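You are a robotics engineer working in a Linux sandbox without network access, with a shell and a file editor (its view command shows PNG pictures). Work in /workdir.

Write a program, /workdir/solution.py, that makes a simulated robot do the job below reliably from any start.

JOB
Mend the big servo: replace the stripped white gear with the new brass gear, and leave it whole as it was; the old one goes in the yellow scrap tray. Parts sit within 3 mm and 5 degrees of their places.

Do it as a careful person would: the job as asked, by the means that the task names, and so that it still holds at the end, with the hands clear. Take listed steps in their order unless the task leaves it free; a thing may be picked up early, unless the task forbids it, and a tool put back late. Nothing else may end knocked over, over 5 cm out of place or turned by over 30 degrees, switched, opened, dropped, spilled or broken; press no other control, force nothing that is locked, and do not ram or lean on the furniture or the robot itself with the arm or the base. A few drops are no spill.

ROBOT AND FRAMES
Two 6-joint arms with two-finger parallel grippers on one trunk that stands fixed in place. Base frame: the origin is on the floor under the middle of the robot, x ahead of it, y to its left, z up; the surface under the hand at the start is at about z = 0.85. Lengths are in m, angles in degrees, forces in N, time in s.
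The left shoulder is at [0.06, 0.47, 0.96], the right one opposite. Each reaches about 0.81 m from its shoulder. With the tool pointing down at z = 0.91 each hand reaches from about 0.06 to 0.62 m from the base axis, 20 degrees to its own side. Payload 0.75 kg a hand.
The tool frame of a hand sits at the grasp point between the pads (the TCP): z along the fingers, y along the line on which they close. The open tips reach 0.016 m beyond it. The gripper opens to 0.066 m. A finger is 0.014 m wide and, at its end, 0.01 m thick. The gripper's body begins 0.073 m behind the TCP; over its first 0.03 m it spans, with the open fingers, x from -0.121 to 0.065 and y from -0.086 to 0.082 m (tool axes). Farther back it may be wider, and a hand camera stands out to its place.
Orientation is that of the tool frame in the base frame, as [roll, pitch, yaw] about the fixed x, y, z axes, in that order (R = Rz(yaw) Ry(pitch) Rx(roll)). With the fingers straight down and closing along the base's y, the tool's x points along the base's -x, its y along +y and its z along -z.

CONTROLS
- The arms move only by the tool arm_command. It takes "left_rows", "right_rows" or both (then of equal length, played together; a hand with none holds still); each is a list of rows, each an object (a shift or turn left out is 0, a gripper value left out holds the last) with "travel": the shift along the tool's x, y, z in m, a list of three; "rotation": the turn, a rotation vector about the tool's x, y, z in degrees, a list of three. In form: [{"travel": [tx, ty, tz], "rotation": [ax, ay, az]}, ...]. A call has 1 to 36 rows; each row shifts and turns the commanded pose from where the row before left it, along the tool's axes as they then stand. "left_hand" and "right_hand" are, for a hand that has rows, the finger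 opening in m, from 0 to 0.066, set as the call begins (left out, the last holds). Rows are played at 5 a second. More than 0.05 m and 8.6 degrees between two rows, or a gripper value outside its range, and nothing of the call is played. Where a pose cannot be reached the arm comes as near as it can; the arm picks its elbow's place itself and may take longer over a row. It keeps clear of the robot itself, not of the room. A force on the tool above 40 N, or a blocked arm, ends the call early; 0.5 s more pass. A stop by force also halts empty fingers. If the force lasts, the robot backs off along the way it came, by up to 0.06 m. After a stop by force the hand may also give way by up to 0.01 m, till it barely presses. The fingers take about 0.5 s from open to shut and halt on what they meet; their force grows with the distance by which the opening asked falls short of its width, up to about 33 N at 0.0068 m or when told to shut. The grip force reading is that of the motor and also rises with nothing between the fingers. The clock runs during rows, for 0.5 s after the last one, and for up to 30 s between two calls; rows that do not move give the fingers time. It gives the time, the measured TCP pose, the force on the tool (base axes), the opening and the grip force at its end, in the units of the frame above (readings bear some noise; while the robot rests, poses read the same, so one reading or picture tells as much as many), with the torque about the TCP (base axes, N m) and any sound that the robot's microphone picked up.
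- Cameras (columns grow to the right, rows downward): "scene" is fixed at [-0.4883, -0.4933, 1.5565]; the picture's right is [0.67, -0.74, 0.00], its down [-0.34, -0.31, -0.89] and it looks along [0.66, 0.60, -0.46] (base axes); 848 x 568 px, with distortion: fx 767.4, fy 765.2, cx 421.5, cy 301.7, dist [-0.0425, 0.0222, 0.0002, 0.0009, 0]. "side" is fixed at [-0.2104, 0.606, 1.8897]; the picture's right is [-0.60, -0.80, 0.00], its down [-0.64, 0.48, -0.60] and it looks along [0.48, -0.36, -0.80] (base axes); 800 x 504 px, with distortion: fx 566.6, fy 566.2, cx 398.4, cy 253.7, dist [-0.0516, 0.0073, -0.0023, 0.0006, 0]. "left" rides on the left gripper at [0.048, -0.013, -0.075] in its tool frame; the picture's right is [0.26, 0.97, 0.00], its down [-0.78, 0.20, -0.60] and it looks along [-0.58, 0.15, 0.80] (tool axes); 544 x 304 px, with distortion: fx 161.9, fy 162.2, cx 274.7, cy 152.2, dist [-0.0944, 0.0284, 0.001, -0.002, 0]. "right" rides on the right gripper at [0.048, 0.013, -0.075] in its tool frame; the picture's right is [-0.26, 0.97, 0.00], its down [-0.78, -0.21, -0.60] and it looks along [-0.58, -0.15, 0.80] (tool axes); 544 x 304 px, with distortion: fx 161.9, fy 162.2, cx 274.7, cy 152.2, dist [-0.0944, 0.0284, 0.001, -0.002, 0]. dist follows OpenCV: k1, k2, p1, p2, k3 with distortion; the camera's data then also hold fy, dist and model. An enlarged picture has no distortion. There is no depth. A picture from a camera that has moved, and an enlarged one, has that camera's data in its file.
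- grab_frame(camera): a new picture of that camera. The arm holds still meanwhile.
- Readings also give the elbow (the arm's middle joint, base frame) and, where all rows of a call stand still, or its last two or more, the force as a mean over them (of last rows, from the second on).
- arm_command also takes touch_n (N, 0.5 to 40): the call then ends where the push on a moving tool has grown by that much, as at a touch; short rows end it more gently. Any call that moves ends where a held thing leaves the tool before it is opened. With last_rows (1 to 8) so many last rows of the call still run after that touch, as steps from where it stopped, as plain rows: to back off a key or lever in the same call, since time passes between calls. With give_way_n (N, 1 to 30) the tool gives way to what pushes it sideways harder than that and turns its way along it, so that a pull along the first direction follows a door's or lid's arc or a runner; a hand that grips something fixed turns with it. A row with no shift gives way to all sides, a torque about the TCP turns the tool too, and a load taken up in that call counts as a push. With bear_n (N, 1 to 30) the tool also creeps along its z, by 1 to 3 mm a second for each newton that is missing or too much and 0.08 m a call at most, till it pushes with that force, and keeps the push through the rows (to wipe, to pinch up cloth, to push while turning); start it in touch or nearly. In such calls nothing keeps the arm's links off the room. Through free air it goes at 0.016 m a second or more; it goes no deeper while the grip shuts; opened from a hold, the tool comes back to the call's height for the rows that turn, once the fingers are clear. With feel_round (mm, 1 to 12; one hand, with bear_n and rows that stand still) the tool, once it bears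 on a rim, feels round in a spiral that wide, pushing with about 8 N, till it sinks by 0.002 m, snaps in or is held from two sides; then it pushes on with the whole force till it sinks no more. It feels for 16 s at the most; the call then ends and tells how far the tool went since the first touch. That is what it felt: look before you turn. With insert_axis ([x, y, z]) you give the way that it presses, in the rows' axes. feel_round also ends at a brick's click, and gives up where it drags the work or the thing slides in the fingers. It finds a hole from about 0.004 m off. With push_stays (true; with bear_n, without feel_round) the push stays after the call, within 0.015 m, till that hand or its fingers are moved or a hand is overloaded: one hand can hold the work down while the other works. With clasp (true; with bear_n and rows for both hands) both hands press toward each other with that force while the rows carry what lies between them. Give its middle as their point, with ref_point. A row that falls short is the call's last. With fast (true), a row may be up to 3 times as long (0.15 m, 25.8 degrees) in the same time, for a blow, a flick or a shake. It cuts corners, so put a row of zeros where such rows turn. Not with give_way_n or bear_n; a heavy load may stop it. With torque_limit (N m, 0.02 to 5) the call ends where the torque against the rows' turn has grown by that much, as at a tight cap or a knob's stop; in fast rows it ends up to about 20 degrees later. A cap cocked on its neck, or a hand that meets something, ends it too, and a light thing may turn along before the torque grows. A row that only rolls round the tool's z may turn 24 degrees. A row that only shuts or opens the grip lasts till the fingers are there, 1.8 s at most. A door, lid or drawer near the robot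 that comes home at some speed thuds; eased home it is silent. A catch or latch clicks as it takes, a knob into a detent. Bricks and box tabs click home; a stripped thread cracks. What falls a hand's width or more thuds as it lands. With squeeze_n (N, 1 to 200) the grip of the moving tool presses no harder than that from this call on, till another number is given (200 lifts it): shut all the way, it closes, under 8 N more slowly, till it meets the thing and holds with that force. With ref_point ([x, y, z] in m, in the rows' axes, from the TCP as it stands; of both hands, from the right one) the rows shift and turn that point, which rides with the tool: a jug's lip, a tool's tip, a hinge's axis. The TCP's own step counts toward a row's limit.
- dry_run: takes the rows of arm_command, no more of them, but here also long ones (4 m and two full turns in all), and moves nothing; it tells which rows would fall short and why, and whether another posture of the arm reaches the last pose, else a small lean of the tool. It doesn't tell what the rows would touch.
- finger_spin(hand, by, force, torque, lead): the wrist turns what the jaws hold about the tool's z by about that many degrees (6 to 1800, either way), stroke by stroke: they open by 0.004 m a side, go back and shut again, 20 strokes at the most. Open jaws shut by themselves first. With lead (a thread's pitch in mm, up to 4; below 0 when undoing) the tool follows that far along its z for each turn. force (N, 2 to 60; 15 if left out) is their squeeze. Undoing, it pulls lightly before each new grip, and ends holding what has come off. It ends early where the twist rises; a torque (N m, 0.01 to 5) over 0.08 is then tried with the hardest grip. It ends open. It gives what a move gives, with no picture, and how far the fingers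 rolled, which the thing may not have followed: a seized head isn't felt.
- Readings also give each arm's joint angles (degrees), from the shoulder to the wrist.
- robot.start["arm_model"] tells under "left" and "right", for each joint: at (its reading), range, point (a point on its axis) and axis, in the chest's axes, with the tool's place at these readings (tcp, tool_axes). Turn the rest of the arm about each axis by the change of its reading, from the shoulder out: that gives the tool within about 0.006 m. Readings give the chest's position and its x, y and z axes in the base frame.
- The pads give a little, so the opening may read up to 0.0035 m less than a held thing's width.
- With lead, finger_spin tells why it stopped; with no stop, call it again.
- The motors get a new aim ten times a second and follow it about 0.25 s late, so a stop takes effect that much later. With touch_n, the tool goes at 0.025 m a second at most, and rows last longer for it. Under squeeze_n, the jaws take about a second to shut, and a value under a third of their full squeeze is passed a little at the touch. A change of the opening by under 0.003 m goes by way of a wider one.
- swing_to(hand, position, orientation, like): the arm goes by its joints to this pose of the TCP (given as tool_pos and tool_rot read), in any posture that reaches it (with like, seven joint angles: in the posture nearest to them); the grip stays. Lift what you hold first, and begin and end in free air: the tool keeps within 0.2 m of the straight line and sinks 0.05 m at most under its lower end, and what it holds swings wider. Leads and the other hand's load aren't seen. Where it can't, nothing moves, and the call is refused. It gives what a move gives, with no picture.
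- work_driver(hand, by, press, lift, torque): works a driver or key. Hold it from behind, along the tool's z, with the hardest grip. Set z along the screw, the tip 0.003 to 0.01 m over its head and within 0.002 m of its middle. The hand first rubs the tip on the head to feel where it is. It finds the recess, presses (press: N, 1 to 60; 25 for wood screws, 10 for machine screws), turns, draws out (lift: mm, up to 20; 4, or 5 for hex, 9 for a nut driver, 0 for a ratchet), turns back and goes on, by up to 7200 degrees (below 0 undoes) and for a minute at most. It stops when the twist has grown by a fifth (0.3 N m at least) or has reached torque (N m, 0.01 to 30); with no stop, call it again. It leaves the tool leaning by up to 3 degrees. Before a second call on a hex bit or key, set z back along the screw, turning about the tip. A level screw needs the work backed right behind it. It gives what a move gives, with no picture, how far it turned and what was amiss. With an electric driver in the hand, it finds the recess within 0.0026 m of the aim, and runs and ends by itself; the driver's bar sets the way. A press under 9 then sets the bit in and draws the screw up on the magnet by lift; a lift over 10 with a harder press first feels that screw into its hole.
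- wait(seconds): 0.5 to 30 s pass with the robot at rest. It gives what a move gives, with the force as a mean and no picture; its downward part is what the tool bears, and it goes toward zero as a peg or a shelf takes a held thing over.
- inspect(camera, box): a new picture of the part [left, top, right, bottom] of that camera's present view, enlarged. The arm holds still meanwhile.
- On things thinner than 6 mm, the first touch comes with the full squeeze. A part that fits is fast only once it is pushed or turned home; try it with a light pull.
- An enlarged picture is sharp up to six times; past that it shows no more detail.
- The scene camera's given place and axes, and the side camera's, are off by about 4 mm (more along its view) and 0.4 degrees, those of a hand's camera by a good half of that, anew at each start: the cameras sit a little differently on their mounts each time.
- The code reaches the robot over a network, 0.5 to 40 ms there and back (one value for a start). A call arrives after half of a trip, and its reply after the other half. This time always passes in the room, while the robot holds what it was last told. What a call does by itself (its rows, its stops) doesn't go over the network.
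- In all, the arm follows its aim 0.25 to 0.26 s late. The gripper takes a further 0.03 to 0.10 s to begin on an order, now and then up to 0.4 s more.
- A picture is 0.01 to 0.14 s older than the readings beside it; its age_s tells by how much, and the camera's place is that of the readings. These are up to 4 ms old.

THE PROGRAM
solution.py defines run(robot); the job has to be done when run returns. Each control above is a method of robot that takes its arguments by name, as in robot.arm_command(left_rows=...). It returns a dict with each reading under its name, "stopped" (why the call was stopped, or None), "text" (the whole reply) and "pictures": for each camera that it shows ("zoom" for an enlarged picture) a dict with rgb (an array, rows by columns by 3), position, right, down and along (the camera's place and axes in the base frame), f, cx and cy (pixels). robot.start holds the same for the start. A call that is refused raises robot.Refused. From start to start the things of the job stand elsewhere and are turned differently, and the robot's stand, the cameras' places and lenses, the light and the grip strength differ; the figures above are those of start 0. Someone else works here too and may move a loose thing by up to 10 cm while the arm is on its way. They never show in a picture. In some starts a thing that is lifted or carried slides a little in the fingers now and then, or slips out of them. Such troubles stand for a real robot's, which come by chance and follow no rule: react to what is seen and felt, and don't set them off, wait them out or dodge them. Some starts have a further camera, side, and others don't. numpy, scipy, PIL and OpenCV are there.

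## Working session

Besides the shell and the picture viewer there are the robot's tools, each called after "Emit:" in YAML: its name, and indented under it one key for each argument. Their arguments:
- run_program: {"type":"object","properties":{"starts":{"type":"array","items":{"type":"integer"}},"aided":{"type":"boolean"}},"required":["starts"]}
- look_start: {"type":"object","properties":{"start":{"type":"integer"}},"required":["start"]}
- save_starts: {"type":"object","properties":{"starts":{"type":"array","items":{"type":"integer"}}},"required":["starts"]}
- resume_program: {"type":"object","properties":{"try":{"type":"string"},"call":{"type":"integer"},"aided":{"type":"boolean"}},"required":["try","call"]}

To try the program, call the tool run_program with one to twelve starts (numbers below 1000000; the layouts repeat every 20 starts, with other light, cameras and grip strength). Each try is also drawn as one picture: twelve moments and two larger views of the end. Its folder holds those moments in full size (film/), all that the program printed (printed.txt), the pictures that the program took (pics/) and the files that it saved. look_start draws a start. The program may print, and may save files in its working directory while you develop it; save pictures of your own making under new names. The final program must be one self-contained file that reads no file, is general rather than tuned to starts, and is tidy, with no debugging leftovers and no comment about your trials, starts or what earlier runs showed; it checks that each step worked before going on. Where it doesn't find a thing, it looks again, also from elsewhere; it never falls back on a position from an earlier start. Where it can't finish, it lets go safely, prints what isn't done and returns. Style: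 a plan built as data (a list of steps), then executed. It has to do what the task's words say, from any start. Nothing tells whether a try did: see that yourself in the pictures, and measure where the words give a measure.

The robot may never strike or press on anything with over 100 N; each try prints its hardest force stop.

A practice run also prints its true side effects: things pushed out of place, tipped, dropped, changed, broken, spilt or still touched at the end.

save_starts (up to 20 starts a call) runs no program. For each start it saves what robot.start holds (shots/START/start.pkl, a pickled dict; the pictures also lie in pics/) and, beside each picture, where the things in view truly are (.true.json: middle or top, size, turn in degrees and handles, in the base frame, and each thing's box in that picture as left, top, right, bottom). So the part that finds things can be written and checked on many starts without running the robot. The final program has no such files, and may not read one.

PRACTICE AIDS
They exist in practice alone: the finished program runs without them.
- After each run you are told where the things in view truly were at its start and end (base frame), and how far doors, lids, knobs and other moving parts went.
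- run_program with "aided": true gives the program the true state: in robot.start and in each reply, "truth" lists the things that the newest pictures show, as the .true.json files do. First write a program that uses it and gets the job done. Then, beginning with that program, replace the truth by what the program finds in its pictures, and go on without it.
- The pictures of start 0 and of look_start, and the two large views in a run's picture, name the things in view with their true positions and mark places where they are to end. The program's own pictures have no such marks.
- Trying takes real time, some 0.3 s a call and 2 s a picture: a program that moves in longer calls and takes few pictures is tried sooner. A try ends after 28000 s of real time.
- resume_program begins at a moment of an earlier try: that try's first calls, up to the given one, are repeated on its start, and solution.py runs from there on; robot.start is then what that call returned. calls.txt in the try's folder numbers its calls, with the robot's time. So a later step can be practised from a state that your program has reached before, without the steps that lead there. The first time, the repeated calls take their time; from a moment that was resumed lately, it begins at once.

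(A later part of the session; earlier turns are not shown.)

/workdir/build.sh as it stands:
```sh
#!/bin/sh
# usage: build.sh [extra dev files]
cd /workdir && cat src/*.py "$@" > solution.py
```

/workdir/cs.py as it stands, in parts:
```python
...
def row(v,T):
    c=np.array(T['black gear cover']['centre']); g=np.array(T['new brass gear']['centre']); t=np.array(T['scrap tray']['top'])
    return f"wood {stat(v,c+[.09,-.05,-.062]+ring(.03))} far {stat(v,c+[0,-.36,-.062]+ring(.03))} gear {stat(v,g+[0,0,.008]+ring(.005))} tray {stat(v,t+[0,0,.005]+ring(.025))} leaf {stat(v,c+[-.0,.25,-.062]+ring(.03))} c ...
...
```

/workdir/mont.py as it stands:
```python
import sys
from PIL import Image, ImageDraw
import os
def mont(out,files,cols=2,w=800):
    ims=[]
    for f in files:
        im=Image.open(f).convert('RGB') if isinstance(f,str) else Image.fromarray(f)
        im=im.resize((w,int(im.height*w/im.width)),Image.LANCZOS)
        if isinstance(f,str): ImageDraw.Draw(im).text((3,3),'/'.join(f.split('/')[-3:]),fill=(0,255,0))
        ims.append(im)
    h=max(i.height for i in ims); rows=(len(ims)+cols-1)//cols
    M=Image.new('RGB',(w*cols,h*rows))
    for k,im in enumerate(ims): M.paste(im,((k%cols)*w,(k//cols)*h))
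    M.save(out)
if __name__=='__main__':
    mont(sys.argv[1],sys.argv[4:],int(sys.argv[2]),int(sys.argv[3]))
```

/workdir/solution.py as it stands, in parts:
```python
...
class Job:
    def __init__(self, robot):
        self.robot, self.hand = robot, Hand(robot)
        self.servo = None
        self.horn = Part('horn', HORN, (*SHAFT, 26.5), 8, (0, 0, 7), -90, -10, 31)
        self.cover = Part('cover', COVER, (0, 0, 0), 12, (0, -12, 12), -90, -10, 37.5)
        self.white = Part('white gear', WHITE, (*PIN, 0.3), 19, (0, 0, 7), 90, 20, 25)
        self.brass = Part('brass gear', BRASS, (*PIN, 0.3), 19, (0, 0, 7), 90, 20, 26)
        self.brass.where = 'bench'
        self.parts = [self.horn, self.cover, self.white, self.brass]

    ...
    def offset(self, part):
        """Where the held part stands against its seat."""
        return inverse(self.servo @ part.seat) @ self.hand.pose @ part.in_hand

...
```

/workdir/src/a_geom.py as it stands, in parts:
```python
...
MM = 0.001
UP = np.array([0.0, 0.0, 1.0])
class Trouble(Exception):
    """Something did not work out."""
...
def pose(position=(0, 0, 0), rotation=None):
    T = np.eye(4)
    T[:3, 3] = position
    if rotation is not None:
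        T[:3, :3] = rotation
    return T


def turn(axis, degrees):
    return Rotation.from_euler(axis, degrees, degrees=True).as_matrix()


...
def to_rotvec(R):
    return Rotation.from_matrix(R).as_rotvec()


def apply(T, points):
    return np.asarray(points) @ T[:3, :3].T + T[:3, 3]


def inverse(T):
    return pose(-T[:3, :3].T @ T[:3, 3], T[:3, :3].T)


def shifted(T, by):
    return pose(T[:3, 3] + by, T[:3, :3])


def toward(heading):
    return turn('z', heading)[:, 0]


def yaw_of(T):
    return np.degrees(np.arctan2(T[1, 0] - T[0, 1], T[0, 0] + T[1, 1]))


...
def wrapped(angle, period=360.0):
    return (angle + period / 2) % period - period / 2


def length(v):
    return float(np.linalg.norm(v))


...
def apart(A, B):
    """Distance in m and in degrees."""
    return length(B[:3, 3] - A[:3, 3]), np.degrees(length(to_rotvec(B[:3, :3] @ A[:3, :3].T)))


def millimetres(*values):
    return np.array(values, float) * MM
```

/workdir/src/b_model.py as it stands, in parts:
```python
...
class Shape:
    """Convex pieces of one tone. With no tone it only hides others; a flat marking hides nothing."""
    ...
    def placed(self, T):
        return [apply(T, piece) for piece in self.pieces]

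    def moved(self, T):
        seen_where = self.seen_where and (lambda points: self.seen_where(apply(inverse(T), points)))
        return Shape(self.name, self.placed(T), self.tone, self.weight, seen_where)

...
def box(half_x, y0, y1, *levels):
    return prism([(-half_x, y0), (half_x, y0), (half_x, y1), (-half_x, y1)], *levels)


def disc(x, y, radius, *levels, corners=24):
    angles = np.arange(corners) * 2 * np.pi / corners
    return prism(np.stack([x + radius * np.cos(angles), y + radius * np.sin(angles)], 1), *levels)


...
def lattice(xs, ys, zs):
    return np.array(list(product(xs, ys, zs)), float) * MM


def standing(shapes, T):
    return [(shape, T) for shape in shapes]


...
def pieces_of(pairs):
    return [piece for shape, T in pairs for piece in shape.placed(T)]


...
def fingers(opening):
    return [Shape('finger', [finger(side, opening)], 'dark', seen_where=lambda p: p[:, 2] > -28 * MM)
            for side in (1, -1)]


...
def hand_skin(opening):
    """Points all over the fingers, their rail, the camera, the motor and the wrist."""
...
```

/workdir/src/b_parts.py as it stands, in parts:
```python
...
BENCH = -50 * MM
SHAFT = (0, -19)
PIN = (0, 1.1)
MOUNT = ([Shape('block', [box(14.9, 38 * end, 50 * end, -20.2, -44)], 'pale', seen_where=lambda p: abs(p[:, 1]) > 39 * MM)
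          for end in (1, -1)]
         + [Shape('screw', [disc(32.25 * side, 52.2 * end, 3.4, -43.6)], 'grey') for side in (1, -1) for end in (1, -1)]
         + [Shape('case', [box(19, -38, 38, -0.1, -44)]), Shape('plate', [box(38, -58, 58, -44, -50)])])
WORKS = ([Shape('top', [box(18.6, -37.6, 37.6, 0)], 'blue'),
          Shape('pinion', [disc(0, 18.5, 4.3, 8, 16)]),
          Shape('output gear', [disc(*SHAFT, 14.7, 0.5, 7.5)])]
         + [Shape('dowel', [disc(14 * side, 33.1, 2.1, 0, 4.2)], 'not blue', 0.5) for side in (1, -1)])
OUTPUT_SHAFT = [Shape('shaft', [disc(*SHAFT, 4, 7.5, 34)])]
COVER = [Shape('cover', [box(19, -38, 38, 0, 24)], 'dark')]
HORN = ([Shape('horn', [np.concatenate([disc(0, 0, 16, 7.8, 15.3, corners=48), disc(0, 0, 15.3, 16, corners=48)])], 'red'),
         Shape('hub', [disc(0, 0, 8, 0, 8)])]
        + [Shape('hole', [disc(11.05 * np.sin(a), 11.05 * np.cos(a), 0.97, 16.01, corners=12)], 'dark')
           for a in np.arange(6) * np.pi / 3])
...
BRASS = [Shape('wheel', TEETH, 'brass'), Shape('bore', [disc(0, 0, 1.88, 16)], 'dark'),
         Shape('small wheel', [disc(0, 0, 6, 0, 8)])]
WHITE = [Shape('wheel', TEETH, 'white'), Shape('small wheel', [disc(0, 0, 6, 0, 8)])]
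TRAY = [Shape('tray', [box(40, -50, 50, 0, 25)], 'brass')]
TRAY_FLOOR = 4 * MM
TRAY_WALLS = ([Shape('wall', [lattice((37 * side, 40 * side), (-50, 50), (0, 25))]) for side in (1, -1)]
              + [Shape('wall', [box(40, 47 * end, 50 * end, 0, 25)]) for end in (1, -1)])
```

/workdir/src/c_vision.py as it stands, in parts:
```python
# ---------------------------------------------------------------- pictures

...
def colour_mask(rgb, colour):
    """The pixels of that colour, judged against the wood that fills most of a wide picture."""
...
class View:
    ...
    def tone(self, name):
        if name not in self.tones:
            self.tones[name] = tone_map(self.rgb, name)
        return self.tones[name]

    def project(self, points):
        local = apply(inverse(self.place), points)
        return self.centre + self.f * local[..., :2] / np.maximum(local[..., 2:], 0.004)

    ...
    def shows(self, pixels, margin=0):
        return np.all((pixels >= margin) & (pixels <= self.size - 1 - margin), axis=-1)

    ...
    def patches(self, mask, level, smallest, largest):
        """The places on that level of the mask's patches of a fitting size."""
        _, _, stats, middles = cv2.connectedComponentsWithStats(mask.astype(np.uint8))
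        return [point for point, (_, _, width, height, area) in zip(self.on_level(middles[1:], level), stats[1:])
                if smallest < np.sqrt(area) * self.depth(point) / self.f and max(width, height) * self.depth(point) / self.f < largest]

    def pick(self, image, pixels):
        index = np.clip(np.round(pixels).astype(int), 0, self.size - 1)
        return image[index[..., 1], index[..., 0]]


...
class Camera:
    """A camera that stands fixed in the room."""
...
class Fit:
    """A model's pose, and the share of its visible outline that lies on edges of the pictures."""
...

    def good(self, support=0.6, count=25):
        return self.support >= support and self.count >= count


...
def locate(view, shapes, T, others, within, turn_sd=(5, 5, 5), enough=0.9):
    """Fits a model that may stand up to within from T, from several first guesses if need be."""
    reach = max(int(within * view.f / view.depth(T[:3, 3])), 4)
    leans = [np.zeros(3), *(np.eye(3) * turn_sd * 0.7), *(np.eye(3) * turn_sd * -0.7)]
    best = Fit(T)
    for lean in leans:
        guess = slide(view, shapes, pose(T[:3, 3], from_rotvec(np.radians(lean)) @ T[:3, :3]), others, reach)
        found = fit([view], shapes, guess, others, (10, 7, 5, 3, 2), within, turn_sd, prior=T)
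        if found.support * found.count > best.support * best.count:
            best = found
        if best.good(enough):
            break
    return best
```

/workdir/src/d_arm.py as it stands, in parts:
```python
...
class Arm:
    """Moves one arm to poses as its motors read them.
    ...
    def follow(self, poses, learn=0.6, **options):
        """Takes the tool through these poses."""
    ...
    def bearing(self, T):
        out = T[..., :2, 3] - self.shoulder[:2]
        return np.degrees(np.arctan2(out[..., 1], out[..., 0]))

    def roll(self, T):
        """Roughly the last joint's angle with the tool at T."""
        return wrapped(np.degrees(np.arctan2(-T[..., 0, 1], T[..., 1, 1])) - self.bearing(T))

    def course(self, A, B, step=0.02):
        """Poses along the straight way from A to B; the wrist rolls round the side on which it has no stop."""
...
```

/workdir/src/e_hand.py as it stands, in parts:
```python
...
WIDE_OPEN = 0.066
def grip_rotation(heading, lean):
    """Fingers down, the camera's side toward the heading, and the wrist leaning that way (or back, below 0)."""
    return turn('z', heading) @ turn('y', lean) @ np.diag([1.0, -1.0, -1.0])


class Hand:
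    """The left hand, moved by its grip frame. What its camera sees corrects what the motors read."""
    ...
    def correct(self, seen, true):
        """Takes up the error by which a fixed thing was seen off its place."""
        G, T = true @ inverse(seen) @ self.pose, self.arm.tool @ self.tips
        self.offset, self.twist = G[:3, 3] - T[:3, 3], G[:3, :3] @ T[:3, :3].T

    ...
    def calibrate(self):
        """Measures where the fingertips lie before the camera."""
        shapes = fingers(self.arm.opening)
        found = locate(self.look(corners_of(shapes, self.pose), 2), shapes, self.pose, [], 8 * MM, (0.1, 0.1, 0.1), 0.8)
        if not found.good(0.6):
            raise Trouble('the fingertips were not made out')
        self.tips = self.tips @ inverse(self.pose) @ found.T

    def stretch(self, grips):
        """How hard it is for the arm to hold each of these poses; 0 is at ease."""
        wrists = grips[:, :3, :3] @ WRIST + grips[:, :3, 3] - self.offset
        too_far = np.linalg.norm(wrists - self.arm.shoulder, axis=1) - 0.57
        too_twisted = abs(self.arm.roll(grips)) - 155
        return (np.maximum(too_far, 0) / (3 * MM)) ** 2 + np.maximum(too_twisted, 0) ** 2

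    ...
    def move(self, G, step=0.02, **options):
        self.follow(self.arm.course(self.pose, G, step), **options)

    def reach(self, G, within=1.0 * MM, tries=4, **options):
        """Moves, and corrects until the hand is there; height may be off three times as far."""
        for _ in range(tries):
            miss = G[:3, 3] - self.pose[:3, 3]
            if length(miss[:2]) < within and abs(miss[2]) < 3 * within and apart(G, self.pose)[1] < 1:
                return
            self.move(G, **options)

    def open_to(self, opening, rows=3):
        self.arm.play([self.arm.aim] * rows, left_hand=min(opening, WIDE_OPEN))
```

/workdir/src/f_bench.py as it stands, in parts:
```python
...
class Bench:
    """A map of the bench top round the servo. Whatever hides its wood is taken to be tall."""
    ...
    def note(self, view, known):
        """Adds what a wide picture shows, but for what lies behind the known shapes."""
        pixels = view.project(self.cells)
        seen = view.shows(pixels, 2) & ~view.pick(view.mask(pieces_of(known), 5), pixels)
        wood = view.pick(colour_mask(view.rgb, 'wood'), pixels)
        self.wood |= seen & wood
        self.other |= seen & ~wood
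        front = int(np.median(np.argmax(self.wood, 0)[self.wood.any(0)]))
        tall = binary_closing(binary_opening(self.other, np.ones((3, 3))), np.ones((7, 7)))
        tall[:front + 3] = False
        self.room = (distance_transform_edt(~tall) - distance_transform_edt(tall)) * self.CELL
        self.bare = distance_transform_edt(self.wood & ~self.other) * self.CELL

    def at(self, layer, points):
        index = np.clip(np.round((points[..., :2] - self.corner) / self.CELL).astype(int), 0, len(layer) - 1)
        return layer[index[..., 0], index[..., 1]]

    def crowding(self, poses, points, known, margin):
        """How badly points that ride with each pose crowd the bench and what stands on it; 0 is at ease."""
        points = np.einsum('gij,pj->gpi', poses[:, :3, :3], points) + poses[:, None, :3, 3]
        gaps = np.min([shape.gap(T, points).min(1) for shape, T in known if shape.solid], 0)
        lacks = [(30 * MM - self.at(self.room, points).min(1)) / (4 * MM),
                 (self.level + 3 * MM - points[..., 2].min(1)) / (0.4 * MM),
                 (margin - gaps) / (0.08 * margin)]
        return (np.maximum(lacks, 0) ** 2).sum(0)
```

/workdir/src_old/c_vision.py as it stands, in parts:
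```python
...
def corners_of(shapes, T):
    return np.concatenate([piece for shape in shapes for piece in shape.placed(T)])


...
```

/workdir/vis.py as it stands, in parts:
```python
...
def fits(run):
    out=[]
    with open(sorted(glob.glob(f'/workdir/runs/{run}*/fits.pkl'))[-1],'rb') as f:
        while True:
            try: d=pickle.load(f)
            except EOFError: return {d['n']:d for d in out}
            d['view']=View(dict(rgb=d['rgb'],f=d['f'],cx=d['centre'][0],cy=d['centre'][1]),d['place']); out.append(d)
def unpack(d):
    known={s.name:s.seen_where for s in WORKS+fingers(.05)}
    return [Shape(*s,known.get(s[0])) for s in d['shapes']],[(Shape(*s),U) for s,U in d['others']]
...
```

View /workdir/v/a.png

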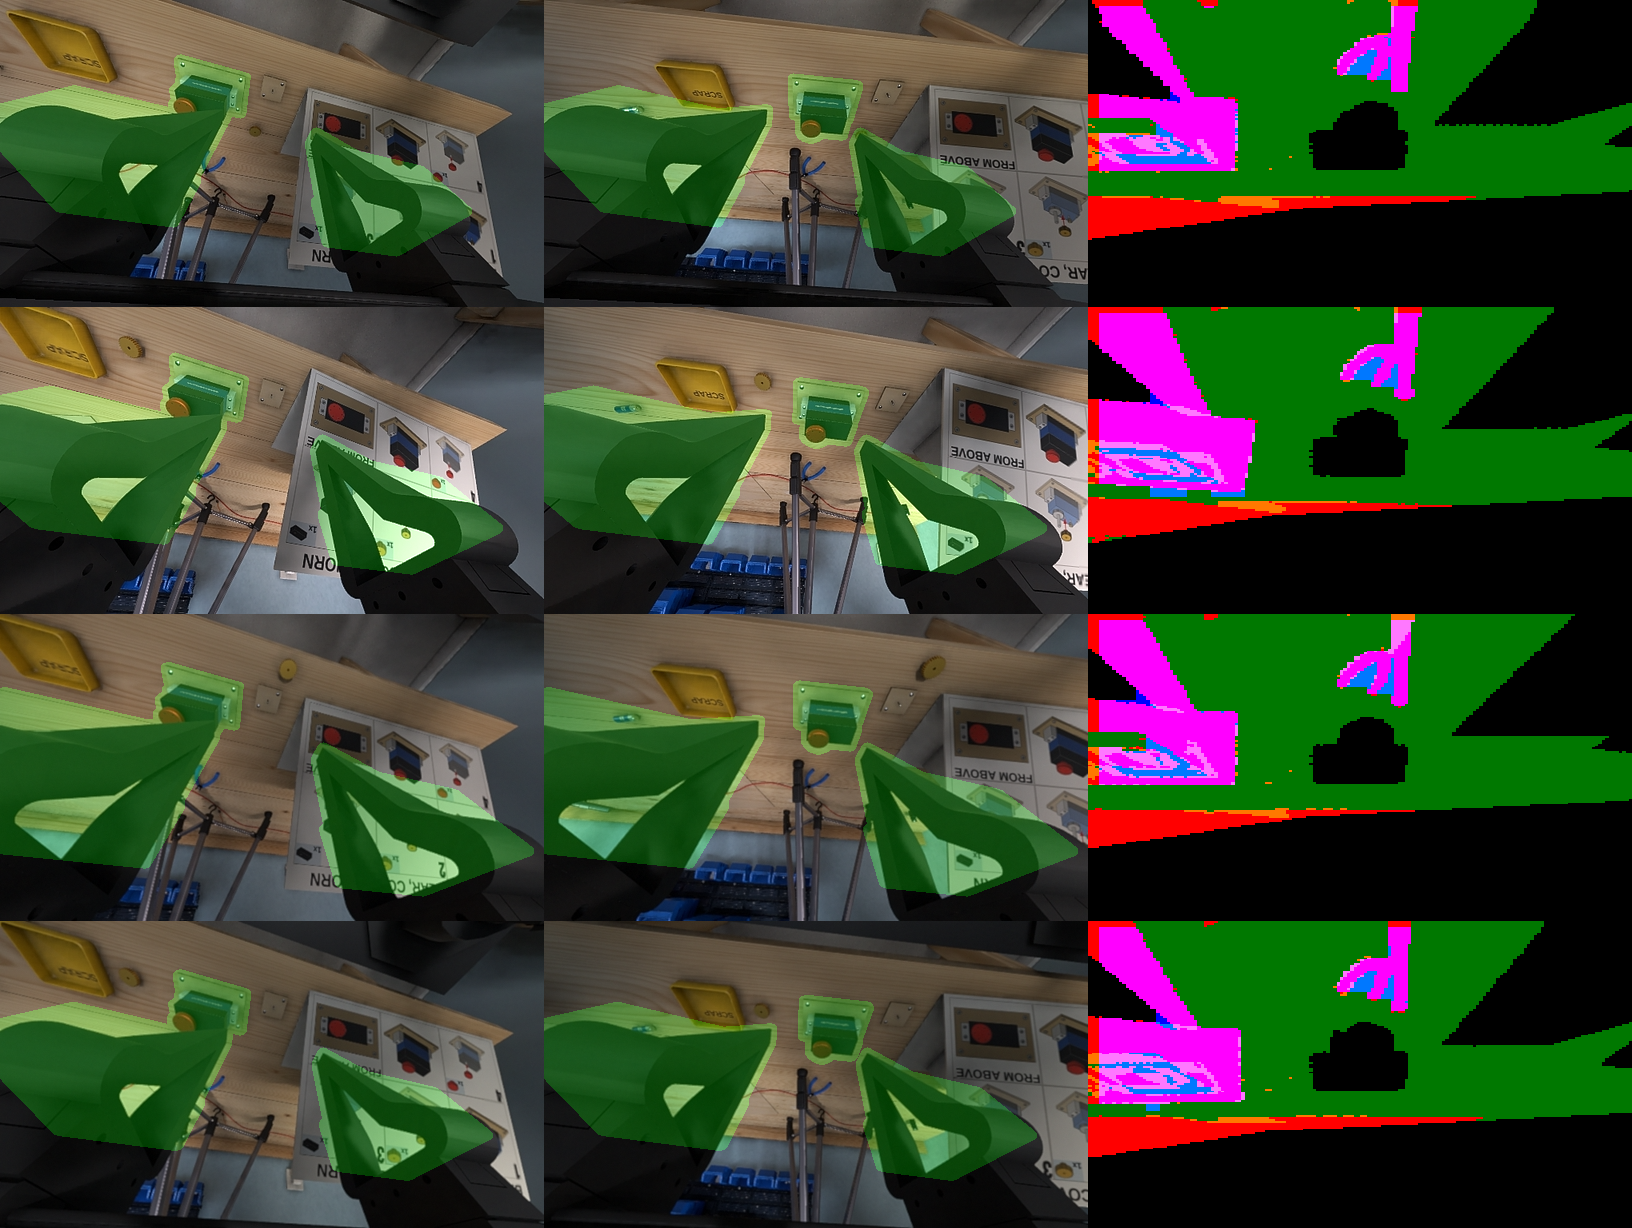

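```bash
cd /workdir && python3 - <<'E'
s=open('src/f_bench.py').read()
s=s.replace('''        """Adds what a wide picture shows, but for what lies behind the known shapes."""
        pixels = view.project(self.cells)
        seen = view.shows(pixels, 2) & ~view.pick(view.mask(pieces_of(known), 5), pixels)
''','''        """Adds what a wide picture from the hand shows above the knuckles and beside the known shapes."""
        pixels = view.project(self.cells)
        seen = view.shows(pixels, 2) & (pixels[..., 1] < 0.65 * view.size[1])
        seen &= ~view.pick(view.mask(pieces_of(known), 5), pixels)
''')
open('src/f_bench.py','w').write(s)
E
cat > src/g_things.py <<'E'
# ---------------------------------------------------------------- the loose things

class Thing:
    """Something loose: its model, its colour, and the ways in which it can come to rest.

    It looks the same after a turn by its period, and a fit finds its turn from about `catch` degrees off.
    """

    def __init__(self, name, shapes, colour, period, catch, tilts=(), support=0.7):
        self.name, self.shapes, self.colour, self.support = name, shapes, colour, support
        self.period, self.catch, self.tilts = period, catch, tilts
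        self.corners = corners_of(shapes)
        self.middle = (self.corners.min(0) + self.corners.max(0)) / 2
        self.size = np.ptp(self.corners, axis=0).max()
        self.where, self.pose = 'bench', None

    def resting(self, rotation, point, level):
        """Its pose when it lies on that level, so turned, with its middle over the point."""
        return pose([*(point - rotation @ self.middle)[:2], level - (self.corners @ rotation[2]).min()], rotation)

    def rests(self):
        """The rotations in which it may be found: first the upright ones, then the others."""
        yaw = 0 if self.pose is None else yaw_of(self.pose)
        spins = wrapped(np.arange(0, self.period, 2 * self.catch), self.period)
        return ([turn('z', yaw + spin) for spin in sorted(spins, key=abs)],
                [turn('z', way) @ turn('y', tilt) for tilt in self.tilts for way in range(0, 360, 45 if tilt < 180 else 360)])

    def locate(self, view, T, others, within, turn_sd):
        if self.period > 20:
            return locate(view, self.shapes, T, others, within, turn_sd, self.support)
        tries = [locate(view, self.shapes, T @ pose(rotation=turn('z', phase)), others, within, turn_sd, 0.0)
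                 for phase in np.array([0, 1, -1]) * self.period / 3]
        return max(tries, key=Fit.score)


class Part(Thing):
    """A part of the servo: its seat, the height over it at which it engages, and how it is best gripped there."""

    def __init__(self, *thing, seat, entry, pinch, heading, lean, width, aside=0, **more):
        super().__init__(*thing, **more)
        self.seat, self.entry, self.aside = pose(millimetres(*seat)), entry * MM, aside * MM
        self.pinch, self.heading, self.lean, self.width = millimetres(*pinch), heading, lean, width * MM
        self.in_hand = None

    def grip(self, heading=0, lean=0):
        """The hand's pose in the part's frame, for a grip that differs by so much from the best one."""
        return pose(self.pinch, grip_rotation(self.heading + heading, self.lean + lean))


def servo_parts():
    gear = dict(seat=(*PIN, 0.3), entry=19, pinch=(0, 0, 7), heading=90, lean=20, aside=5, tilts=(42, 180, 90))
    return (Part('horn', HORN, 'red', 60, 8, tilts=(44, 180, 90),
                 seat=(*SHAFT, 26.5), entry=8, pinch=(0, 0, 7), heading=-90, lean=-10, width=30.5),
            Part('cover', COVER, 'black', 180, 10,
                 seat=(0, 0, 0), entry=13, pinch=(0, -12, 12), heading=-90, lean=-10, width=37.4),
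            Part('white gear', WHITE, 'white', 12, 6, support=0.45, width=24.8, **gear),
            Part('brass gear', BRASS, 'yellow', 12, 6, width=25.5, **gear))


E
cat > src/h_job.py <<'E'
# ---------------------------------------------------------------- the job

OVER_SERVO = 48 * MM
OVER_BENCH = 35 * MM
SPARE = 16 * MM


def easiest(options, costs, limit=np.inf):
    best = int(np.argmin(costs))
    if costs[best] > limit:
        raise Trouble('there is no room for the hand')
    return options[best]


class Job:
    def __init__(self, robot):
        self.robot, self.hand = robot, Hand(robot)
        self.servo = self.bench = None
        self.parts = self.horn, self.cover, self.white, self.brass = servo_parts()
        self.tray = Thing('tray', TRAY, 'yellow', 180, 10)
        self.things = {thing.name: thing for thing in (*self.parts, self.tray)}
        self.horn.where = self.cover.where = self.white.where = 'servo'

    # ---- what stands where

    @property
    def held(self):
        return next((part for part in self.parts if part.where == 'hand'), None)

    def servo_shapes(self, but=None):
        """The servo as it now stands. Gears only hide things here, as their teeth may point anywhere."""
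        shapes, opened = list(MOUNT), self.cover.where != 'servo' or but is self.cover
        shapes += WORKS if opened else []
        shapes += OUTPUT_SHAFT if self.horn.where != 'servo' or but is self.horn else []
        for part in self.parts:
            if part.where == 'servo' and part is not but:
                if part in (self.horn, self.cover):
                    shapes += [shape.moved(part.seat) for shape in part.shapes if shape.solid]
                elif opened:
                    shapes += [Shape(shape.name, shape.placed(part.seat)) for shape in part.shapes if shape.solid]
        return shapes

    def standing_shapes(self, but=None):
        return standing(self.servo_shapes(but), self.servo) + [
            pair for thing in self.things.values() if thing.where == 'bench' and thing.pose is not None and thing is not but
            for pair in standing(thing.shapes, thing.pose)]

    def hand_shapes(self):
        part = self.held
        return self.hand.shapes() + (standing(part.shapes, self.hand.pose @ part.in_hand) if part else [])

    def offset(self, part):
        """Where the held part stands against its seat."""
        return inverse(self.servo @ part.seat) @ self.hand.pose @ part.in_hand

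    # ---- looking

    def see_servo(self, within=3 * MM, turn_sd=1.0):
        """Looks at the servo and corrects the hand's pose by it; False if it was not made out."""
        hand, shapes = self.hand, self.servo_shapes()
        end = np.sign(apply(inverse(self.servo), hand.eye[:3, 3])[1] + 10 * MM)
        corners = apply(self.servo, np.concatenate([box(36, 0, 56 * end, -44), box(19, -30 * end, 0, 0, 30)]))
        view = hand.look(np.concatenate([corners + within, corners - within]), 3)
        for wider in (1, 3):
            found = locate(view, shapes, self.servo, self.hand_shapes(), within * wider, np.full(3, turn_sd * wider), 0.8)
            if found.good(0.65, 60):
                hand.correct(found.T, self.servo)
                return True
        return False

    def need_servo(self, *tolerances):
        if not self.see_servo(*tolerances):
            raise Trouble('the servo was not made out')

    def see(self, thing, T, within=3 * MM, turn_sd=(3, 3, 5)):
        """The thing's pose if it stands about at T, else None."""
        corners = apply(T, thing.corners)
        view = self.hand.look(np.concatenate([corners + within, corners - within]))
        others = (self.hand.shapes() if thing is self.held else self.hand_shapes()) + self.standing_shapes(thing)
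        found = thing.locate(view, T, others, within, turn_sd)
        return found.T if found.good(thing.support) else None

    def see_held(self, part):
        """Checks that the part is still in the fingers, and notes how it sits there."""
        if abs(self.hand.arm.opening - part.width) > 8 * MM:
            raise Trouble(f'the {part.name} is not in the fingers')
        for within, turn_sd in ((3 * MM, (3, 3, 5)), (8 * MM, (14, 14, 8))):
            T = self.see(part, self.hand.pose @ part.in_hand, within, turn_sd)
            if T is not None:
                part.in_hand = inverse(self.hand.pose) @ T
                return
        raise Trouble(f'the {part.name} was not made out in the fingers')

    def spot_servo(self, camera, level):
        """The servo's pose from one camera, found by its red horn and blue case; None if it is not seen."""
        def guesses(view, horn):
            poses = [pose(horn, turn('z', yaw)) @ pose(-millimetres(*SHAFT, 40)) for yaw in range(0, 360, 10)]
            masks = [view.mask([apply(T, box(19, -38, 38, 24, -40))]) for T in poses]
            blue = np.array([view.tone('blue')[mask].mean() if mask.any() else -255 for mask in masks])
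            peaks = np.flatnonzero((blue >= np.roll(blue, 1)) & (blue >= np.roll(blue, -1)))
            return [(blue[k], poses[k]) for k in sorted(peaks, key=lambda k: -blue[k])[:2]]

        wide = camera.look()
        horns = [horn for horn in wide.patches(colour_mask(wide.rgb, 'red'), level - BENCH + 40 * MM, 14 * MM, 45 * MM)
                 if horn[0] > 0.1 and length(horn - self.hand.arm.shoulder) < 0.7]
        for horn in sorted(horns, key=lambda horn: -guesses(wide, horn)[0][0])[:4]:
            near = camera.look(horn + lattice((-60, 60), (-60, 60), (0, -85)))
            for _, T in guesses(near, horn):
                found = locate(near, self.servo_shapes(), T, self.hand.shapes(), 8 * MM, np.array([2, 2, 6]) if camera is self.hand else np.array([0.4, 0.4, 6]), 0.7)
                if found.good(0.65, 60):
                    return pose(found.T[:3, 3], turn('z', yaw_of(found.T)))
        return None

    def recognise(self, thing):
        """Looks from where the hand is for patches of the thing's colour, and fits its model to them."""
        bench, wide = self.bench, self.hand.look()
        others = self.hand_shapes() + self.standing_shapes(thing)
        mask = colour_mask(wide.rgb, thing.colour) & ~wide.mask(pieces_of(others), 1)
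        last = (self.servo if thing.pose is None else thing.pose)[:3, 3]
        points = [point for point in wide.patches(mask, bench.level + thing.middle[2], 0.35 * thing.size, 2.5 * thing.size)
                  if length(point - last) < bench.SPAN and bench.at(bench.room, point) > -15 * MM]
        for point in sorted(points, key=lambda point: length(point - last))[:3]:
            view = self.hand.look(point + lattice((-1, 1), (-1, 1), (-0.5, 0.5)) * thing.size / MM * 0.8)
            fits = []
            for rotations in thing.rests():
                fits += [locate(view, thing.shapes, thing.resting(R, point, bench.level), others,
                                0.3 * thing.size, np.array([3, 3, 12]), 0.0) for R in rotations]
                best = thing.locate(view, max(fits, key=Fit.score).T, others, 3 * MM, np.array([2, 2, 5]))
                if best.good(0.85):
                    break
            if best.good(thing.support):
                thing.pose = best.T
                return True
        return False

    def find(self, thing):
        """Finds a thing on the bench: from here, from over its last place, and then from all round."""
        if self.recognise(thing):
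            return
        last = (self.servo if thing.pose is None else thing.pose)[:3, 3]
        for point in [last, *(last + 0.1 * toward(way) for way in (0, 90, 180, 270)),
                      *(self.servo[:3, 3] + 0.13 * toward(way) for way in range(0, 360, 60))]:
            self.look_over(point)
            if self.recognise(thing):
                return
        raise Trouble(f'the {thing.name} was not found')

    # ---- choosing the hand's poses

    def cost(self, grips, opening, known, margin=8 * MM):
        grips = np.array(grips)
        return self.hand.stretch(grips) + self.bench.crowding(grips, hand_skin(opening), known, margin)

    def cost_on_servo(self, part, grips):
        """What these grips, given in the part's frame, would cost at its seat and on the way down to it."""
        seated = self.servo @ part.seat @ np.array(grips)
        above = np.array([shifted(G, UP * (OVER_SERVO - part.seat[2, 3])) for G in seated])
        return self.cost(seated, part.width + SPARE, standing(MOUNT, self.servo), 3 * MM) + self.hand.stretch(above)

    def choose_grip(self, part):
        """A grip, in the part's frame, that suits both where it lies and its seat."""
        options = list(product(range(-180, 180, 180 if part is self.cover else 12), (0, -10, 10, -20, 20, 30, 40)))
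        grips = np.array([part.grip(*option) for option in options])
        spins = np.array([0 if part is self.cover else part.period * round(heading / part.period) for heading, _ in options])
        hovers = np.array([shifted(G, UP * OVER_BENCH) for G in part.pose @ grips])
        costs = self.cost(part.pose @ grips, part.width + SPARE, self.standing_shapes(part)) + self.hand.stretch(hovers)
        costs += [abs(lean) / 2 + abs(heading - spin) / 4 for (heading, lean), spin in zip(options, spins)]
        costs += abs(self.hand.arm.roll(hovers) - self.hand.arm.roll(self.hand.pose)) / 60 + 30 * (part is self.horn) * (spins != 0)
        if part is not self.white:
            costs += np.minimum(self.cost_on_servo(part, [part.grip(h - spin, lean) for (h, lean), spin in zip(options, spins)]), 100)
        (heading, lean), spin = easiest(list(zip(options, spins)), costs, 600)
        part.pose = part.pose @ pose(rotation=turn('z', spin))
        return part.grip(heading - spin, lean)

    def choose_spot(self, part):
        """A bare place beside the servo where the held part can stand and be gripped again."""
        bench, known, yaw = self.bench, self.standing_shapes(), yaw_of(self.hand.pose @ part.in_hand)
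        options = list(product(range(-85, 100, 10), range(-130, 60, 10), range(-90, 91, 30)))
        spots = np.array([pose(apply(self.servo, millimetres(x, y, 0)) + UP * BENCH, turn('z', yaw + spin)) for x, y, spin in options])
        rim = np.concatenate([disc(0, y, 22, 10, corners=8) for y in ((-22, 0, 22) if part is self.cover else (0,))])
        bare = bench.at(bench.bare, np.einsum('gij,pj->gpi', spots[:, :3, :3], rim) + spots[:, None, :3, 3]).min(1)
        options, spots, bare = np.array(options)[bare > 0], spots[bare > 0], bare[bare > 0]
        if not len(spots):
            raise Trouble('there is no bare place on the bench')
        grips = spots @ inverse(part.in_hand)
        costs = (self.cost(grips, part.width + SPARE, known) + bench.crowding(spots, rim, known, 10 * MM)
                 + self.hand.stretch(np.array([shifted(G, UP * (OVER_SERVO - BENCH)) for G in grips]))
                 + (np.maximum(20 * MM - bare, 0) / (4 * MM)) ** 2 + abs(options[:, 2]) / 10 + np.hypot(*options.T[:2]) / 20)
        for thing in self.things.values():
            if thing.where == 'bench' and thing.pose is not None:
                costs += np.maximum(0.1 - np.linalg.norm(spots[:, :3, 3] - thing.pose[:3, 3], axis=1), 0) ** 2 / (6 * MM) ** 2
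        return easiest(spots, costs, 600)

    def choose_drop(self, part):
        """A pose of the hand in which the held part is just over the tray's floor."""
        tray, inward = self.tray.pose, self.hand.arm.bearing(self.tray.pose) + 180
        points = apply(part.in_hand, part.corners[::7])
        options = list(product((0, -10, 10), (0, -15, 15), (3, 9, 15), (0, -25, 25), range(20, 70, 10)))
        grips = []
        for x, y, height, heading, lean in options:
            R = grip_rotation(inward + heading, lean)
            middle = apply(tray, millimetres(x, y, 0)) - R @ points.mean(0)
            grips.append(pose([*middle[:2], tray[2, 3] + TRAY_FLOOR + height * MM - (points @ R[2]).min()], R))
        grips, known = np.array(grips), self.standing_shapes(self.tray) + standing(TRAY_WALLS, tray)
        costs = self.cost(grips, part.width + 10 * MM, known) + self.bench.crowding(grips, points, known, 8 * MM)
        costs += self.hand.stretch(np.array([shifted(G, UP * 0.045) for G in grips]))
        costs += [np.hypot(x, y) / 4 + height + abs(heading) / 10 + lean / 4 for x, y, height, heading, lean in options]
        return easiest(grips, costs, 600)

    # ---- moving

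    def travel(self, goal, opening=None):
        """Takes the hand to a pose in free air by the least crowded of some ways."""
        hand, part = self.hand, self.held
        points = hand_skin(hand.arm.opening if opening is None else max(opening, hand.arm.opening))
        if part:
            points = np.concatenate([points, apply(part.in_hand, part.corners[::max(len(part.corners) // 30, 1)])])

        def raised(G):
            return shifted(G, UP * max(self.servo[2, 3] + OVER_SERVO - apply(G, points)[:, 2].min(), 0))

        routes, costs, known = [], [], self.standing_shapes()
        for start, end in product((hand.pose, raised(hand.pose)), (goal, raised(goal))):
            for middle in ([], [pose(start[:3, 3], end[:3, :3])], [pose(end[:3, 3], start[:3, :3])]):
                stops = [hand.pose, start, *middle, end, goal]
                route = np.array([G for A, B in zip(stops, stops[1:]) for G in hand.arm.course(A, B)])
                routes.append(route)
                costs.append((hand.stretch(route) + self.bench.crowding(route, points, known, 14 * MM) + 1).sum())
        hand.follow(easiest(routes, costs), **({} if opening is None else {'left_hand': min(opening, WIDE_OPEN)}))

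    def rise(self, by, step=0.02):
        self.hand.move(shifted(self.hand.pose, UP * by), step)

    def look_over(self, point):
        """Takes the hand's camera to where it sees the bench round that point over the fingertips."""
        hand, options = self.hand, list(product(range(105, 256, 15), (10, 20, 30, 40), (0.31, 0.27)))
        eye = apply(inverse(hand.pose), hand.eye[:3, 3])
        grips = [pose([*point[:2], self.bench.level] - R @ (eye + distance * turn('y', -18)[:, 2]), R)
                 for heading, lean, distance in options for R in [grip_rotation(heading, lean)]]
        costs = self.cost(grips, WIDE_OPEN, self.standing_shapes(), 40 * MM)
        costs += [abs(heading - 180) / 15 + lean / 5 + (0.31 - distance) / 0.01 for heading, lean, distance in options]
        self.travel(easiest(grips, costs), None if self.held else WIDE_OPEN)
        self.see_servo(10 * MM, 2.0)

    # ---- handling a part

    def take(self, part):
        """Grips a part where it sits or lies, and lifts it clear."""
        hand, seated = self.hand, part.where == 'servo'
        if seated:
            part.pose = self.servo @ part.seat
        elif part.pose is None:
            self.find(part)
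        grip = part.grip() if seated else self.choose_grip(part)
        self.travel(shifted(part.pose @ grip, UP * 0.045), part.width + SPARE)
        for height, within, closely in ((15 * MM, 10 * MM, 1.5 * MM), (0, 4 * MM, 0.7 * MM), (0, 2 * MM, 1.0 * MM)):
            if seated:
                self.need_servo(within, 2.0 if height else 1.0)
            else:
                T = self.see(part, part.pose, within, (2.5, 2.5, 6))
                if T is None:
                    self.rise(max(part.pose[2, 3] + 0.05 - hand.pose[2, 3], 0))
                    self.find(part)
                    raise Trouble(f'the {part.name} was not where it had been seen')
                part.pose = T
            hand.reach(shifted(part.pose @ grip, UP * height), closely, 6)
        hand.open_to(0, 4)
        part.where, part.in_hand = 'hand', inverse(hand.pose) @ part.pose
        self.see_held(part)
        self.lift(part, seated)

    def lift(self, part, seated):
        """Draws the held part straight up, off its seat in small steps."""
        hand = self.hand
        G = hand.pose
        if seated:
            for height in np.arange(3 * MM, part.entry + 4 * MM, 3 * MM):
                hand.move(shifted(G, UP * height), learn=0.4)
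            aside = self.servo[:3, 1] * part.aside
            hand.move(shifted(G, UP * (part.entry + 5 * MM) + aside))
            hand.move(shifted(G, UP * (OVER_SERVO - part.seat[2, 3]) + aside), step=0.01)
        else:
            hand.move(shifted(G, UP * OVER_BENCH), step=0.01)
        self.see_held(part)

    def let_go(self, part, where, spare=SPARE):
        part.where, part.pose = where, self.hand.pose @ part.in_hand
        self.hand.open_to(part.width + spare)
        self.rise(15 * MM, 5 * MM)
        self.rise(25 * MM)

    def set_down(self, part):
        """Stands the held part on the bench."""
        spot = self.choose_spot(part)
        self.travel(shifted(spot, UP * OVER_BENCH) @ inverse(part.in_hand))
        self.see_servo(6 * MM, 2.0)
        self.see_held(part)
        G = spot @ inverse(part.in_hand)
        self.hand.reach(shifted(G, UP * 10 * MM), 1.5 * MM)
        self.hand.move(shifted(G, -UP * 3 * MM), step=4 * MM, learn=0)
        self.let_go(part, 'bench')
        T = self.see(part, part.pose, 6 * MM)
        if T is None:
            self.find(part)
        else:
            part.pose = T

    def scrap(self, part):
        """Lays the held part in the tray."""
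        hand, tray = self.hand, self.tray
        if tray.pose is None:
            self.find(tray)
        self.travel(shifted(self.choose_drop(part), UP * 0.045))
        self.see_held(part)
        T = self.see(tray, tray.pose, 15 * MM, (2.5, 2.5, 5))
        if T is None:
            self.find(tray)
            raise Trouble('the tray was not where it had been seen')
        tray.pose = T
        G = self.choose_drop(part)
        hand.reach(shifted(G, UP * 25 * MM), 3 * MM)
        hand.move(shifted(G, UP * 8 * MM), step=6 * MM)
        hand.move(G, step=4 * MM)
        self.let_go(part, 'tray', 10 * MM)
        if not self.lies_in_tray(part):
            part.where = 'bench'
            self.find(part)

    def lies_in_tray(self, part):
        tray, wide = self.tray.pose, self.hand.look()
        inside = wide.mask([apply(tray, box(37, -47, 47, 25))]) & ~wide.mask(pieces_of(self.hand.shapes()), 1)
        return bool(wide.patches(colour_mask(wide.rgb, part.colour) & inside, tray[2, 3] + 12 * MM, 10 * MM, 60 * MM))

    def put_on(self, part):
        """Lowers the held part onto its seat by sight, and presses it home."""
        hand = self.hand

        def above(height, aside=0):
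            return self.servo @ shifted(part.seat, [0, aside, height]) @ inverse(part.in_hand)

        def look():
            self.need_servo()
            self.see_held(part)
            return self.offset(part)[:3, 3]

        top = OVER_SERVO - part.seat[2, 3]
        self.travel(above(top, part.aside))
        self.need_servo(8 * MM, 2.0)
        self.see_held(part)
        hand.reach(above(top - 6 * MM, part.aside), 1.5 * MM)
        hand.move(above(part.entry + 8 * MM, part.aside), step=8 * MM)
        look()
        hand.reach(above(part.entry + 4 * MM, part.aside), 1.0 * MM)
        hand.reach(above(part.entry + 2.5 * MM), 0.4 * MM, 8)
        offset, stuck = look(), 0
        hand.reach(above(part.entry + 2.5 * MM), 0.5 * MM, 8)
        for _ in range(30):
            before = offset[2]
            hand.move(above(before - (2 if before > part.entry - 4 * MM else 3.5) * MM), learn=0.5)
            offset = look()
            stuck = stuck + 1 if offset[2] > before - 0.4 * MM else 0
            if stuck >= (3 if part is self.brass else 5):
                break
        if offset[2] > 1.2 * MM:
            raise Trouble(f'the {part.name} did not go down onto its seat')
        self.let_go(part, 'servo')
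        self.need_servo()
        T = self.see(part, self.servo @ part.seat)
        if T is None or apart(T, self.servo @ part.seat)[0] > 2 * MM:
            raise Trouble(f'the {part.name} does not sit right')

    def recover(self, part):
        """Gets the hand clear after a trouble, and notes where the part is."""
        hand = self.hand
        if part.where == 'hand' and abs(hand.arm.opening - part.width) > 8 * MM:
            self.let_go(part, 'bench')
            self.find(part)
        elif part.where == 'hand' and length(self.offset(part)[:2, 3]) < 10 * MM:
            while self.offset(part)[2, 3] < part.entry + 3 * MM:
                self.rise(3 * MM)

    # ---- the steps of the plan

    def find_servo(self):
        hand, other = self.hand, Arm(self.robot, 'right')
        other.follow(other.course(other.tool, pose(other.shoulder + [0.24, 0, 0.2], other.tool[:3, :3])))
        self.rise(max(1.14 - hand.pose[2, 3], 0))
        cameras = [Camera(self.robot, name) for name in ('side', 'scene') if name in self.robot.start['pictures']]
        for x, y in [hand.pose[:2, 3], (0.2, 0.25), (0.2, 0.1), (0.3, 0.1), (0.2, -0.05)]:
            hand.move(pose([x, y, 1.14], hand.pose[:3, :3]))
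            for camera in cameras + [hand]:
                self.servo = self.spot_servo(camera, 0.85)
                if self.servo is not None:
                    self.bench = Bench(self.servo)
                    return
        raise Trouble('the servo was not found')

    def survey(self):
        """Maps the bench and finds the tray and the new gear."""
        hand = self.hand
        for k, (x, y) in enumerate([(0, 110), (0, -30), (70, 0)]):
            self.look_over(self.servo[:3, 3] + millimetres(x, y, 0))
            if k == 0:
                hand.calibrate()
                self.need_servo(10 * MM, 2.0)
            self.bench.note(hand.look(), hand.shapes() + standing(self.servo_shapes(), self.servo))
            for thing in (self.tray, self.brass):
                if thing.pose is None and k:
                    self.recognise(thing)
        for thing in (self.tray, self.brass):
            if thing.pose is None:
                self.find(thing)

    def shift(self, name, destination):
        """Takes a part to the bench, the tray or its seat on the servo."""
        part = self.things[name]
        deliver = {'bench': self.set_down, 'tray': self.scrap, 'servo': self.put_on}[destination]
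        for _ in range(8):
            try:
                if part.where != 'hand':
                    self.take(part)
                deliver(part)
            except Trouble as trouble:
                print(f'{trouble}; trying again')
                self.recover(part)
            if part.where == destination:
                return
        raise Trouble(f'the {name} could not be brought to the {destination}')

    def withdraw(self):
        self.look_over(self.servo[:3, 3] + millimetres(0, -60, 0))


PLAN = [
    ('find the servo', Job.find_servo, ()),
    ('look over the bench', Job.survey, ()),
    ('take the horn off', Job.shift, ('horn', 'bench')),
    ('take the cover off', Job.shift, ('cover', 'bench')),
    ('put the white gear in the scrap tray', Job.shift, ('white gear', 'tray')),
    ('fit the brass gear', Job.shift, ('brass gear', 'servo')),
    ('put the cover back', Job.shift, ('cover', 'servo')),
    ('put the horn back', Job.shift, ('horn', 'servo')),
    ('take the hand away', Job.withdraw, ()),
]


def run(robot):
    job = Job(robot)
    for number, (text, step, arguments) in enumerate(PLAN):
        try:
            step(job, *arguments)
        except (Trouble, robot.Refused) as trouble:
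            print(f'Stopped: {trouble}. Not done: {"; ".join(text for text, _, _ in PLAN[number:])}.')
            return
    print('The servo is mended.')
E
python3 - <<'E'
s=open('/workdir/src/c_vision.py').read()
s=s.replace('''    def good(self''','''    def score(self):
        return self.support * self.count

    def good(self''').replace("found.support * found.count > best.support * best.count","found.score() > best.score()")
open('/workdir/src/c_vision.py','w').write(s)
E
cat > devtools.py <<'E'


import pickle as _pickle, functools as _ft, traceback as _tb
np.set_printoptions(precision=1,suppress=True,linewidth=200,sign=' ',floatmode='fixed')
_n=[0]; _log=open("log.txt","a"); _J=[None]; _depth=[0]
def desc(T): return f"{T[:3,3]*1000} {np.degrees(to_rotvec(T[:3,:3]))}"
def say(*a): print(' '*_depth[0],*a,file=_log,flush=True)
def rel(T): return inverse(_J[0].servo)@T if _J[0].servo is not None else T
def hdesc(G):
    G=rel(G); h=np.degrees(np.arctan2(G[0,1],-G[1,1])); return f"{G[:3,3]*1000} h{h:.0f} l{np.degrees(np.arctan2(G[2,0],-G[2,2])):.0f}"
_locate=locate; _views=[None,0]
def locate(view,shapes,T,others,within,turn_sd=(5,5,5),enough=0.9):
    found=_locate(view,shapes,T,others,within,np.array(turn_sd),enough); _n[0]+=1
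    pack=lambda s:(s.name,s.pieces,s.tone,s.weight); tag=shapes[0].name if shapes[0].name!='wheel' else shapes[0].tone
    if tag=='block': tag='servo'
    rgb=None if _views[0] is view else cv2.imencode('.png',view.rgb.astype(np.uint8))[1]; _views[0]=view
    with open('fits.pkl','ab') as f:
        _pickle.dump(dict(n=_n[0],tag=tag,png=rgb,f=view.f,centre=view.centre,place=view.place,shapes=[pack(s) for s in shapes],prior=T,others=[(pack(s),U) for s,U in others],T=found.T,support=found.support,count=found.count,shares=found.shares,within=within,turn_sd=turn_sd),f)
    say(f'#{_n[0]} {tag} {found.support:.2f} n{found.count} e{found.error:.2f} d',desc(inverse(T)@found.T),'' if tag=='servo' else 'at '+desc(rel(found.T)))
    return found
_easiest=easiest
def easiest(options,costs,limit=np.inf):
    say(f'easiest {np.min(costs):.0f} #{np.argmin(costs)}/{len(costs)}'); return _easiest(options,costs,limit)
def _wrap(name):
    f=getattr(Job,name)
    @_ft.wraps(f)
    def g(self,*a,**k):
        _J[0]=self; arm=self.hand.arm
        say(f'> {name}',*[getattr(x,'name',hdesc(x) if getattr(x,'shape',0)==(4,4) else x) for x in a],f"t={arm.reply['t']:.0f}"); _depth[0]+=1
        try: r=f(self,*a,**k)
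        except Trouble as e: say('TROUBLE',e); raise
        finally: _depth[0]-=1
        if getattr(r,'shape',0)==(4,4): say('=',hdesc(r) if name=='choose_drop' else desc(r if name=='choose_grip' else rel(r)))
        return r
    setattr(Job,name,g)
for _m in 'spot_servo recognise find choose_grip choose_spot choose_drop travel look_over take lift let_go set_down scrap put_on recover find_servo survey shift withdraw'.split():
    if hasattr(Job,_m): _wrap(_m)
PLAN=[(t,getattr(Job,s.__name__),a) for t,s,a in PLAN]
_held=Job.see_held
def _sh(self,part):
    try: _held(self,part)
    finally: say('@held',part.name,f'w{self.hand.arm.opening*1000:.1f}','grip',desc(inverse(part.grip())@inverse(part.in_hand)),'off',desc(self.offset(part)),'F',self.hand.arm.reply['left_wrist_force'])
Job.see_held=_sh
_note=Arm.note
def _nt(self,reply):
    for line in reply['text'].split('\n'):
        if line.startswith('heard'): say('HEARD',line)
    if reply.get('stopped'): say('STOPPED',reply['stopped'])
    return _note(self,reply)
Arm.note=_nt
_run=run
def run(robot):
    try: _run(robot)
    except Exception: say(_tb.format_exc()); print(_tb.format_exc()[-600:])
    if _J[0] is not None and _J[0].bench is not None: _pickle.dump(dict(bench=_J[0].bench.__dict__,servo=_J[0].servo),open('bench.pkl','wb'))
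E
python3 - <<'E'
s=open('/workdir/vis.py').read()
s=s.replace("            d['view']=","            if 'png' in d: d['rgb']=out[-1]['rgb'] if d['png'] is None else cv2.imdecode(d['png'],1)\n            d['view']=")
s=s.replace("for s in WORKS+fingers(.05)","for s in MOUNT+WORKS+fingers(.05)")
open('/workdir/vis.py','w').write(s)
E
./build.sh devtools.py; python3 -c "import solution"; rm -f log.txt
```

```text
(no output)
```

Emit:
run_program:
  starts: [1]
  aided: true

```text
start 1: the program ran to its end; ended at 322 s after 367 calls; force stops 1, the hardest at 40 N; side effects: none; picture: runs/022_start1/film.png
truly, at the start (base frame, m): new brass gear middle [0.341, -0.022, 0.858], turned -106.0 degrees; black gear cover middle [0.305, 0.08, 0.912], turned -90.0 degrees; red servo horn middle [0.305, 0.061, 0.934], turned -90.0 degrees; scrap tray top [0.295, -0.15, 0.854], turned -90.0 degrees; yellow scrap tray middle [0.295, -0.15, 0.862], turned -90.0 degrees; aa battery middle [0.37, -0.34, 0.857], turned -77.0 degrees; big servo leaflet middle [0.335, 0.462, 0.983], turned -89.0 degrees; camera tripod middle [0.705, 0.062, 1.115], turned -39.0 degrees; wire cutters handle middle [0.552, 0.084, 0.856], turned to -0.0 degrees (shut 0.0, open 22.0); wire cutters middle [0.553, 0.052, 0.855], turned -21.0 degrees; tripod pan head middle [0.665, 0.094, 1.398], turned to -0.0 degrees (shut -180.0, open 180.0)
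truly, at the end (base frame, m): new brass gear middle [0.305, 0.081, 0.908], turned 180.0 degrees; black gear cover middle [0.305, 0.08, 0.912], turned -90.0 degrees; red servo horn middle [0.305, 0.061, 0.934], turned -90.0 degrees; stripped white gear middle [0.297, -0.159, 0.862], turned -68.0 degrees; scrap tray top [0.295, -0.15, 0.854], turned -90.0 degrees; yellow scrap tray middle [0.295, -0.15, 0.862], turned -90.0 degrees; aa battery middle [0.37, -0.34, 0.857], turned -77.0 degrees; wire cutters middle [0.553, 0.052, 0.855], turned -21.0 degrees; wire cutters handle middle [0.552, 0.084, 0.856], turned to -0.0 degrees (shut 0.0, open 22.0); camera tripod middle [0.705, 0.062, 1.115], turned -39.0 degrees
truly, parts that move: wire cutters handle turns from 0 (shut) to 22 (open) degrees: -0 at the start, -0 to -0 on the way, -0 at the end; tripod pan head turns from -180 (shut) to 180 (open) degrees: -0 at the start, -0 to -0 on the way, -0 at the end
the left arm stopped: stopped in row 2 (left hand): the force on the tool passed its limit at 40 N (the readings are from after the stop); the commanded pose is now the measured one; trying again
The servo is mended.
```

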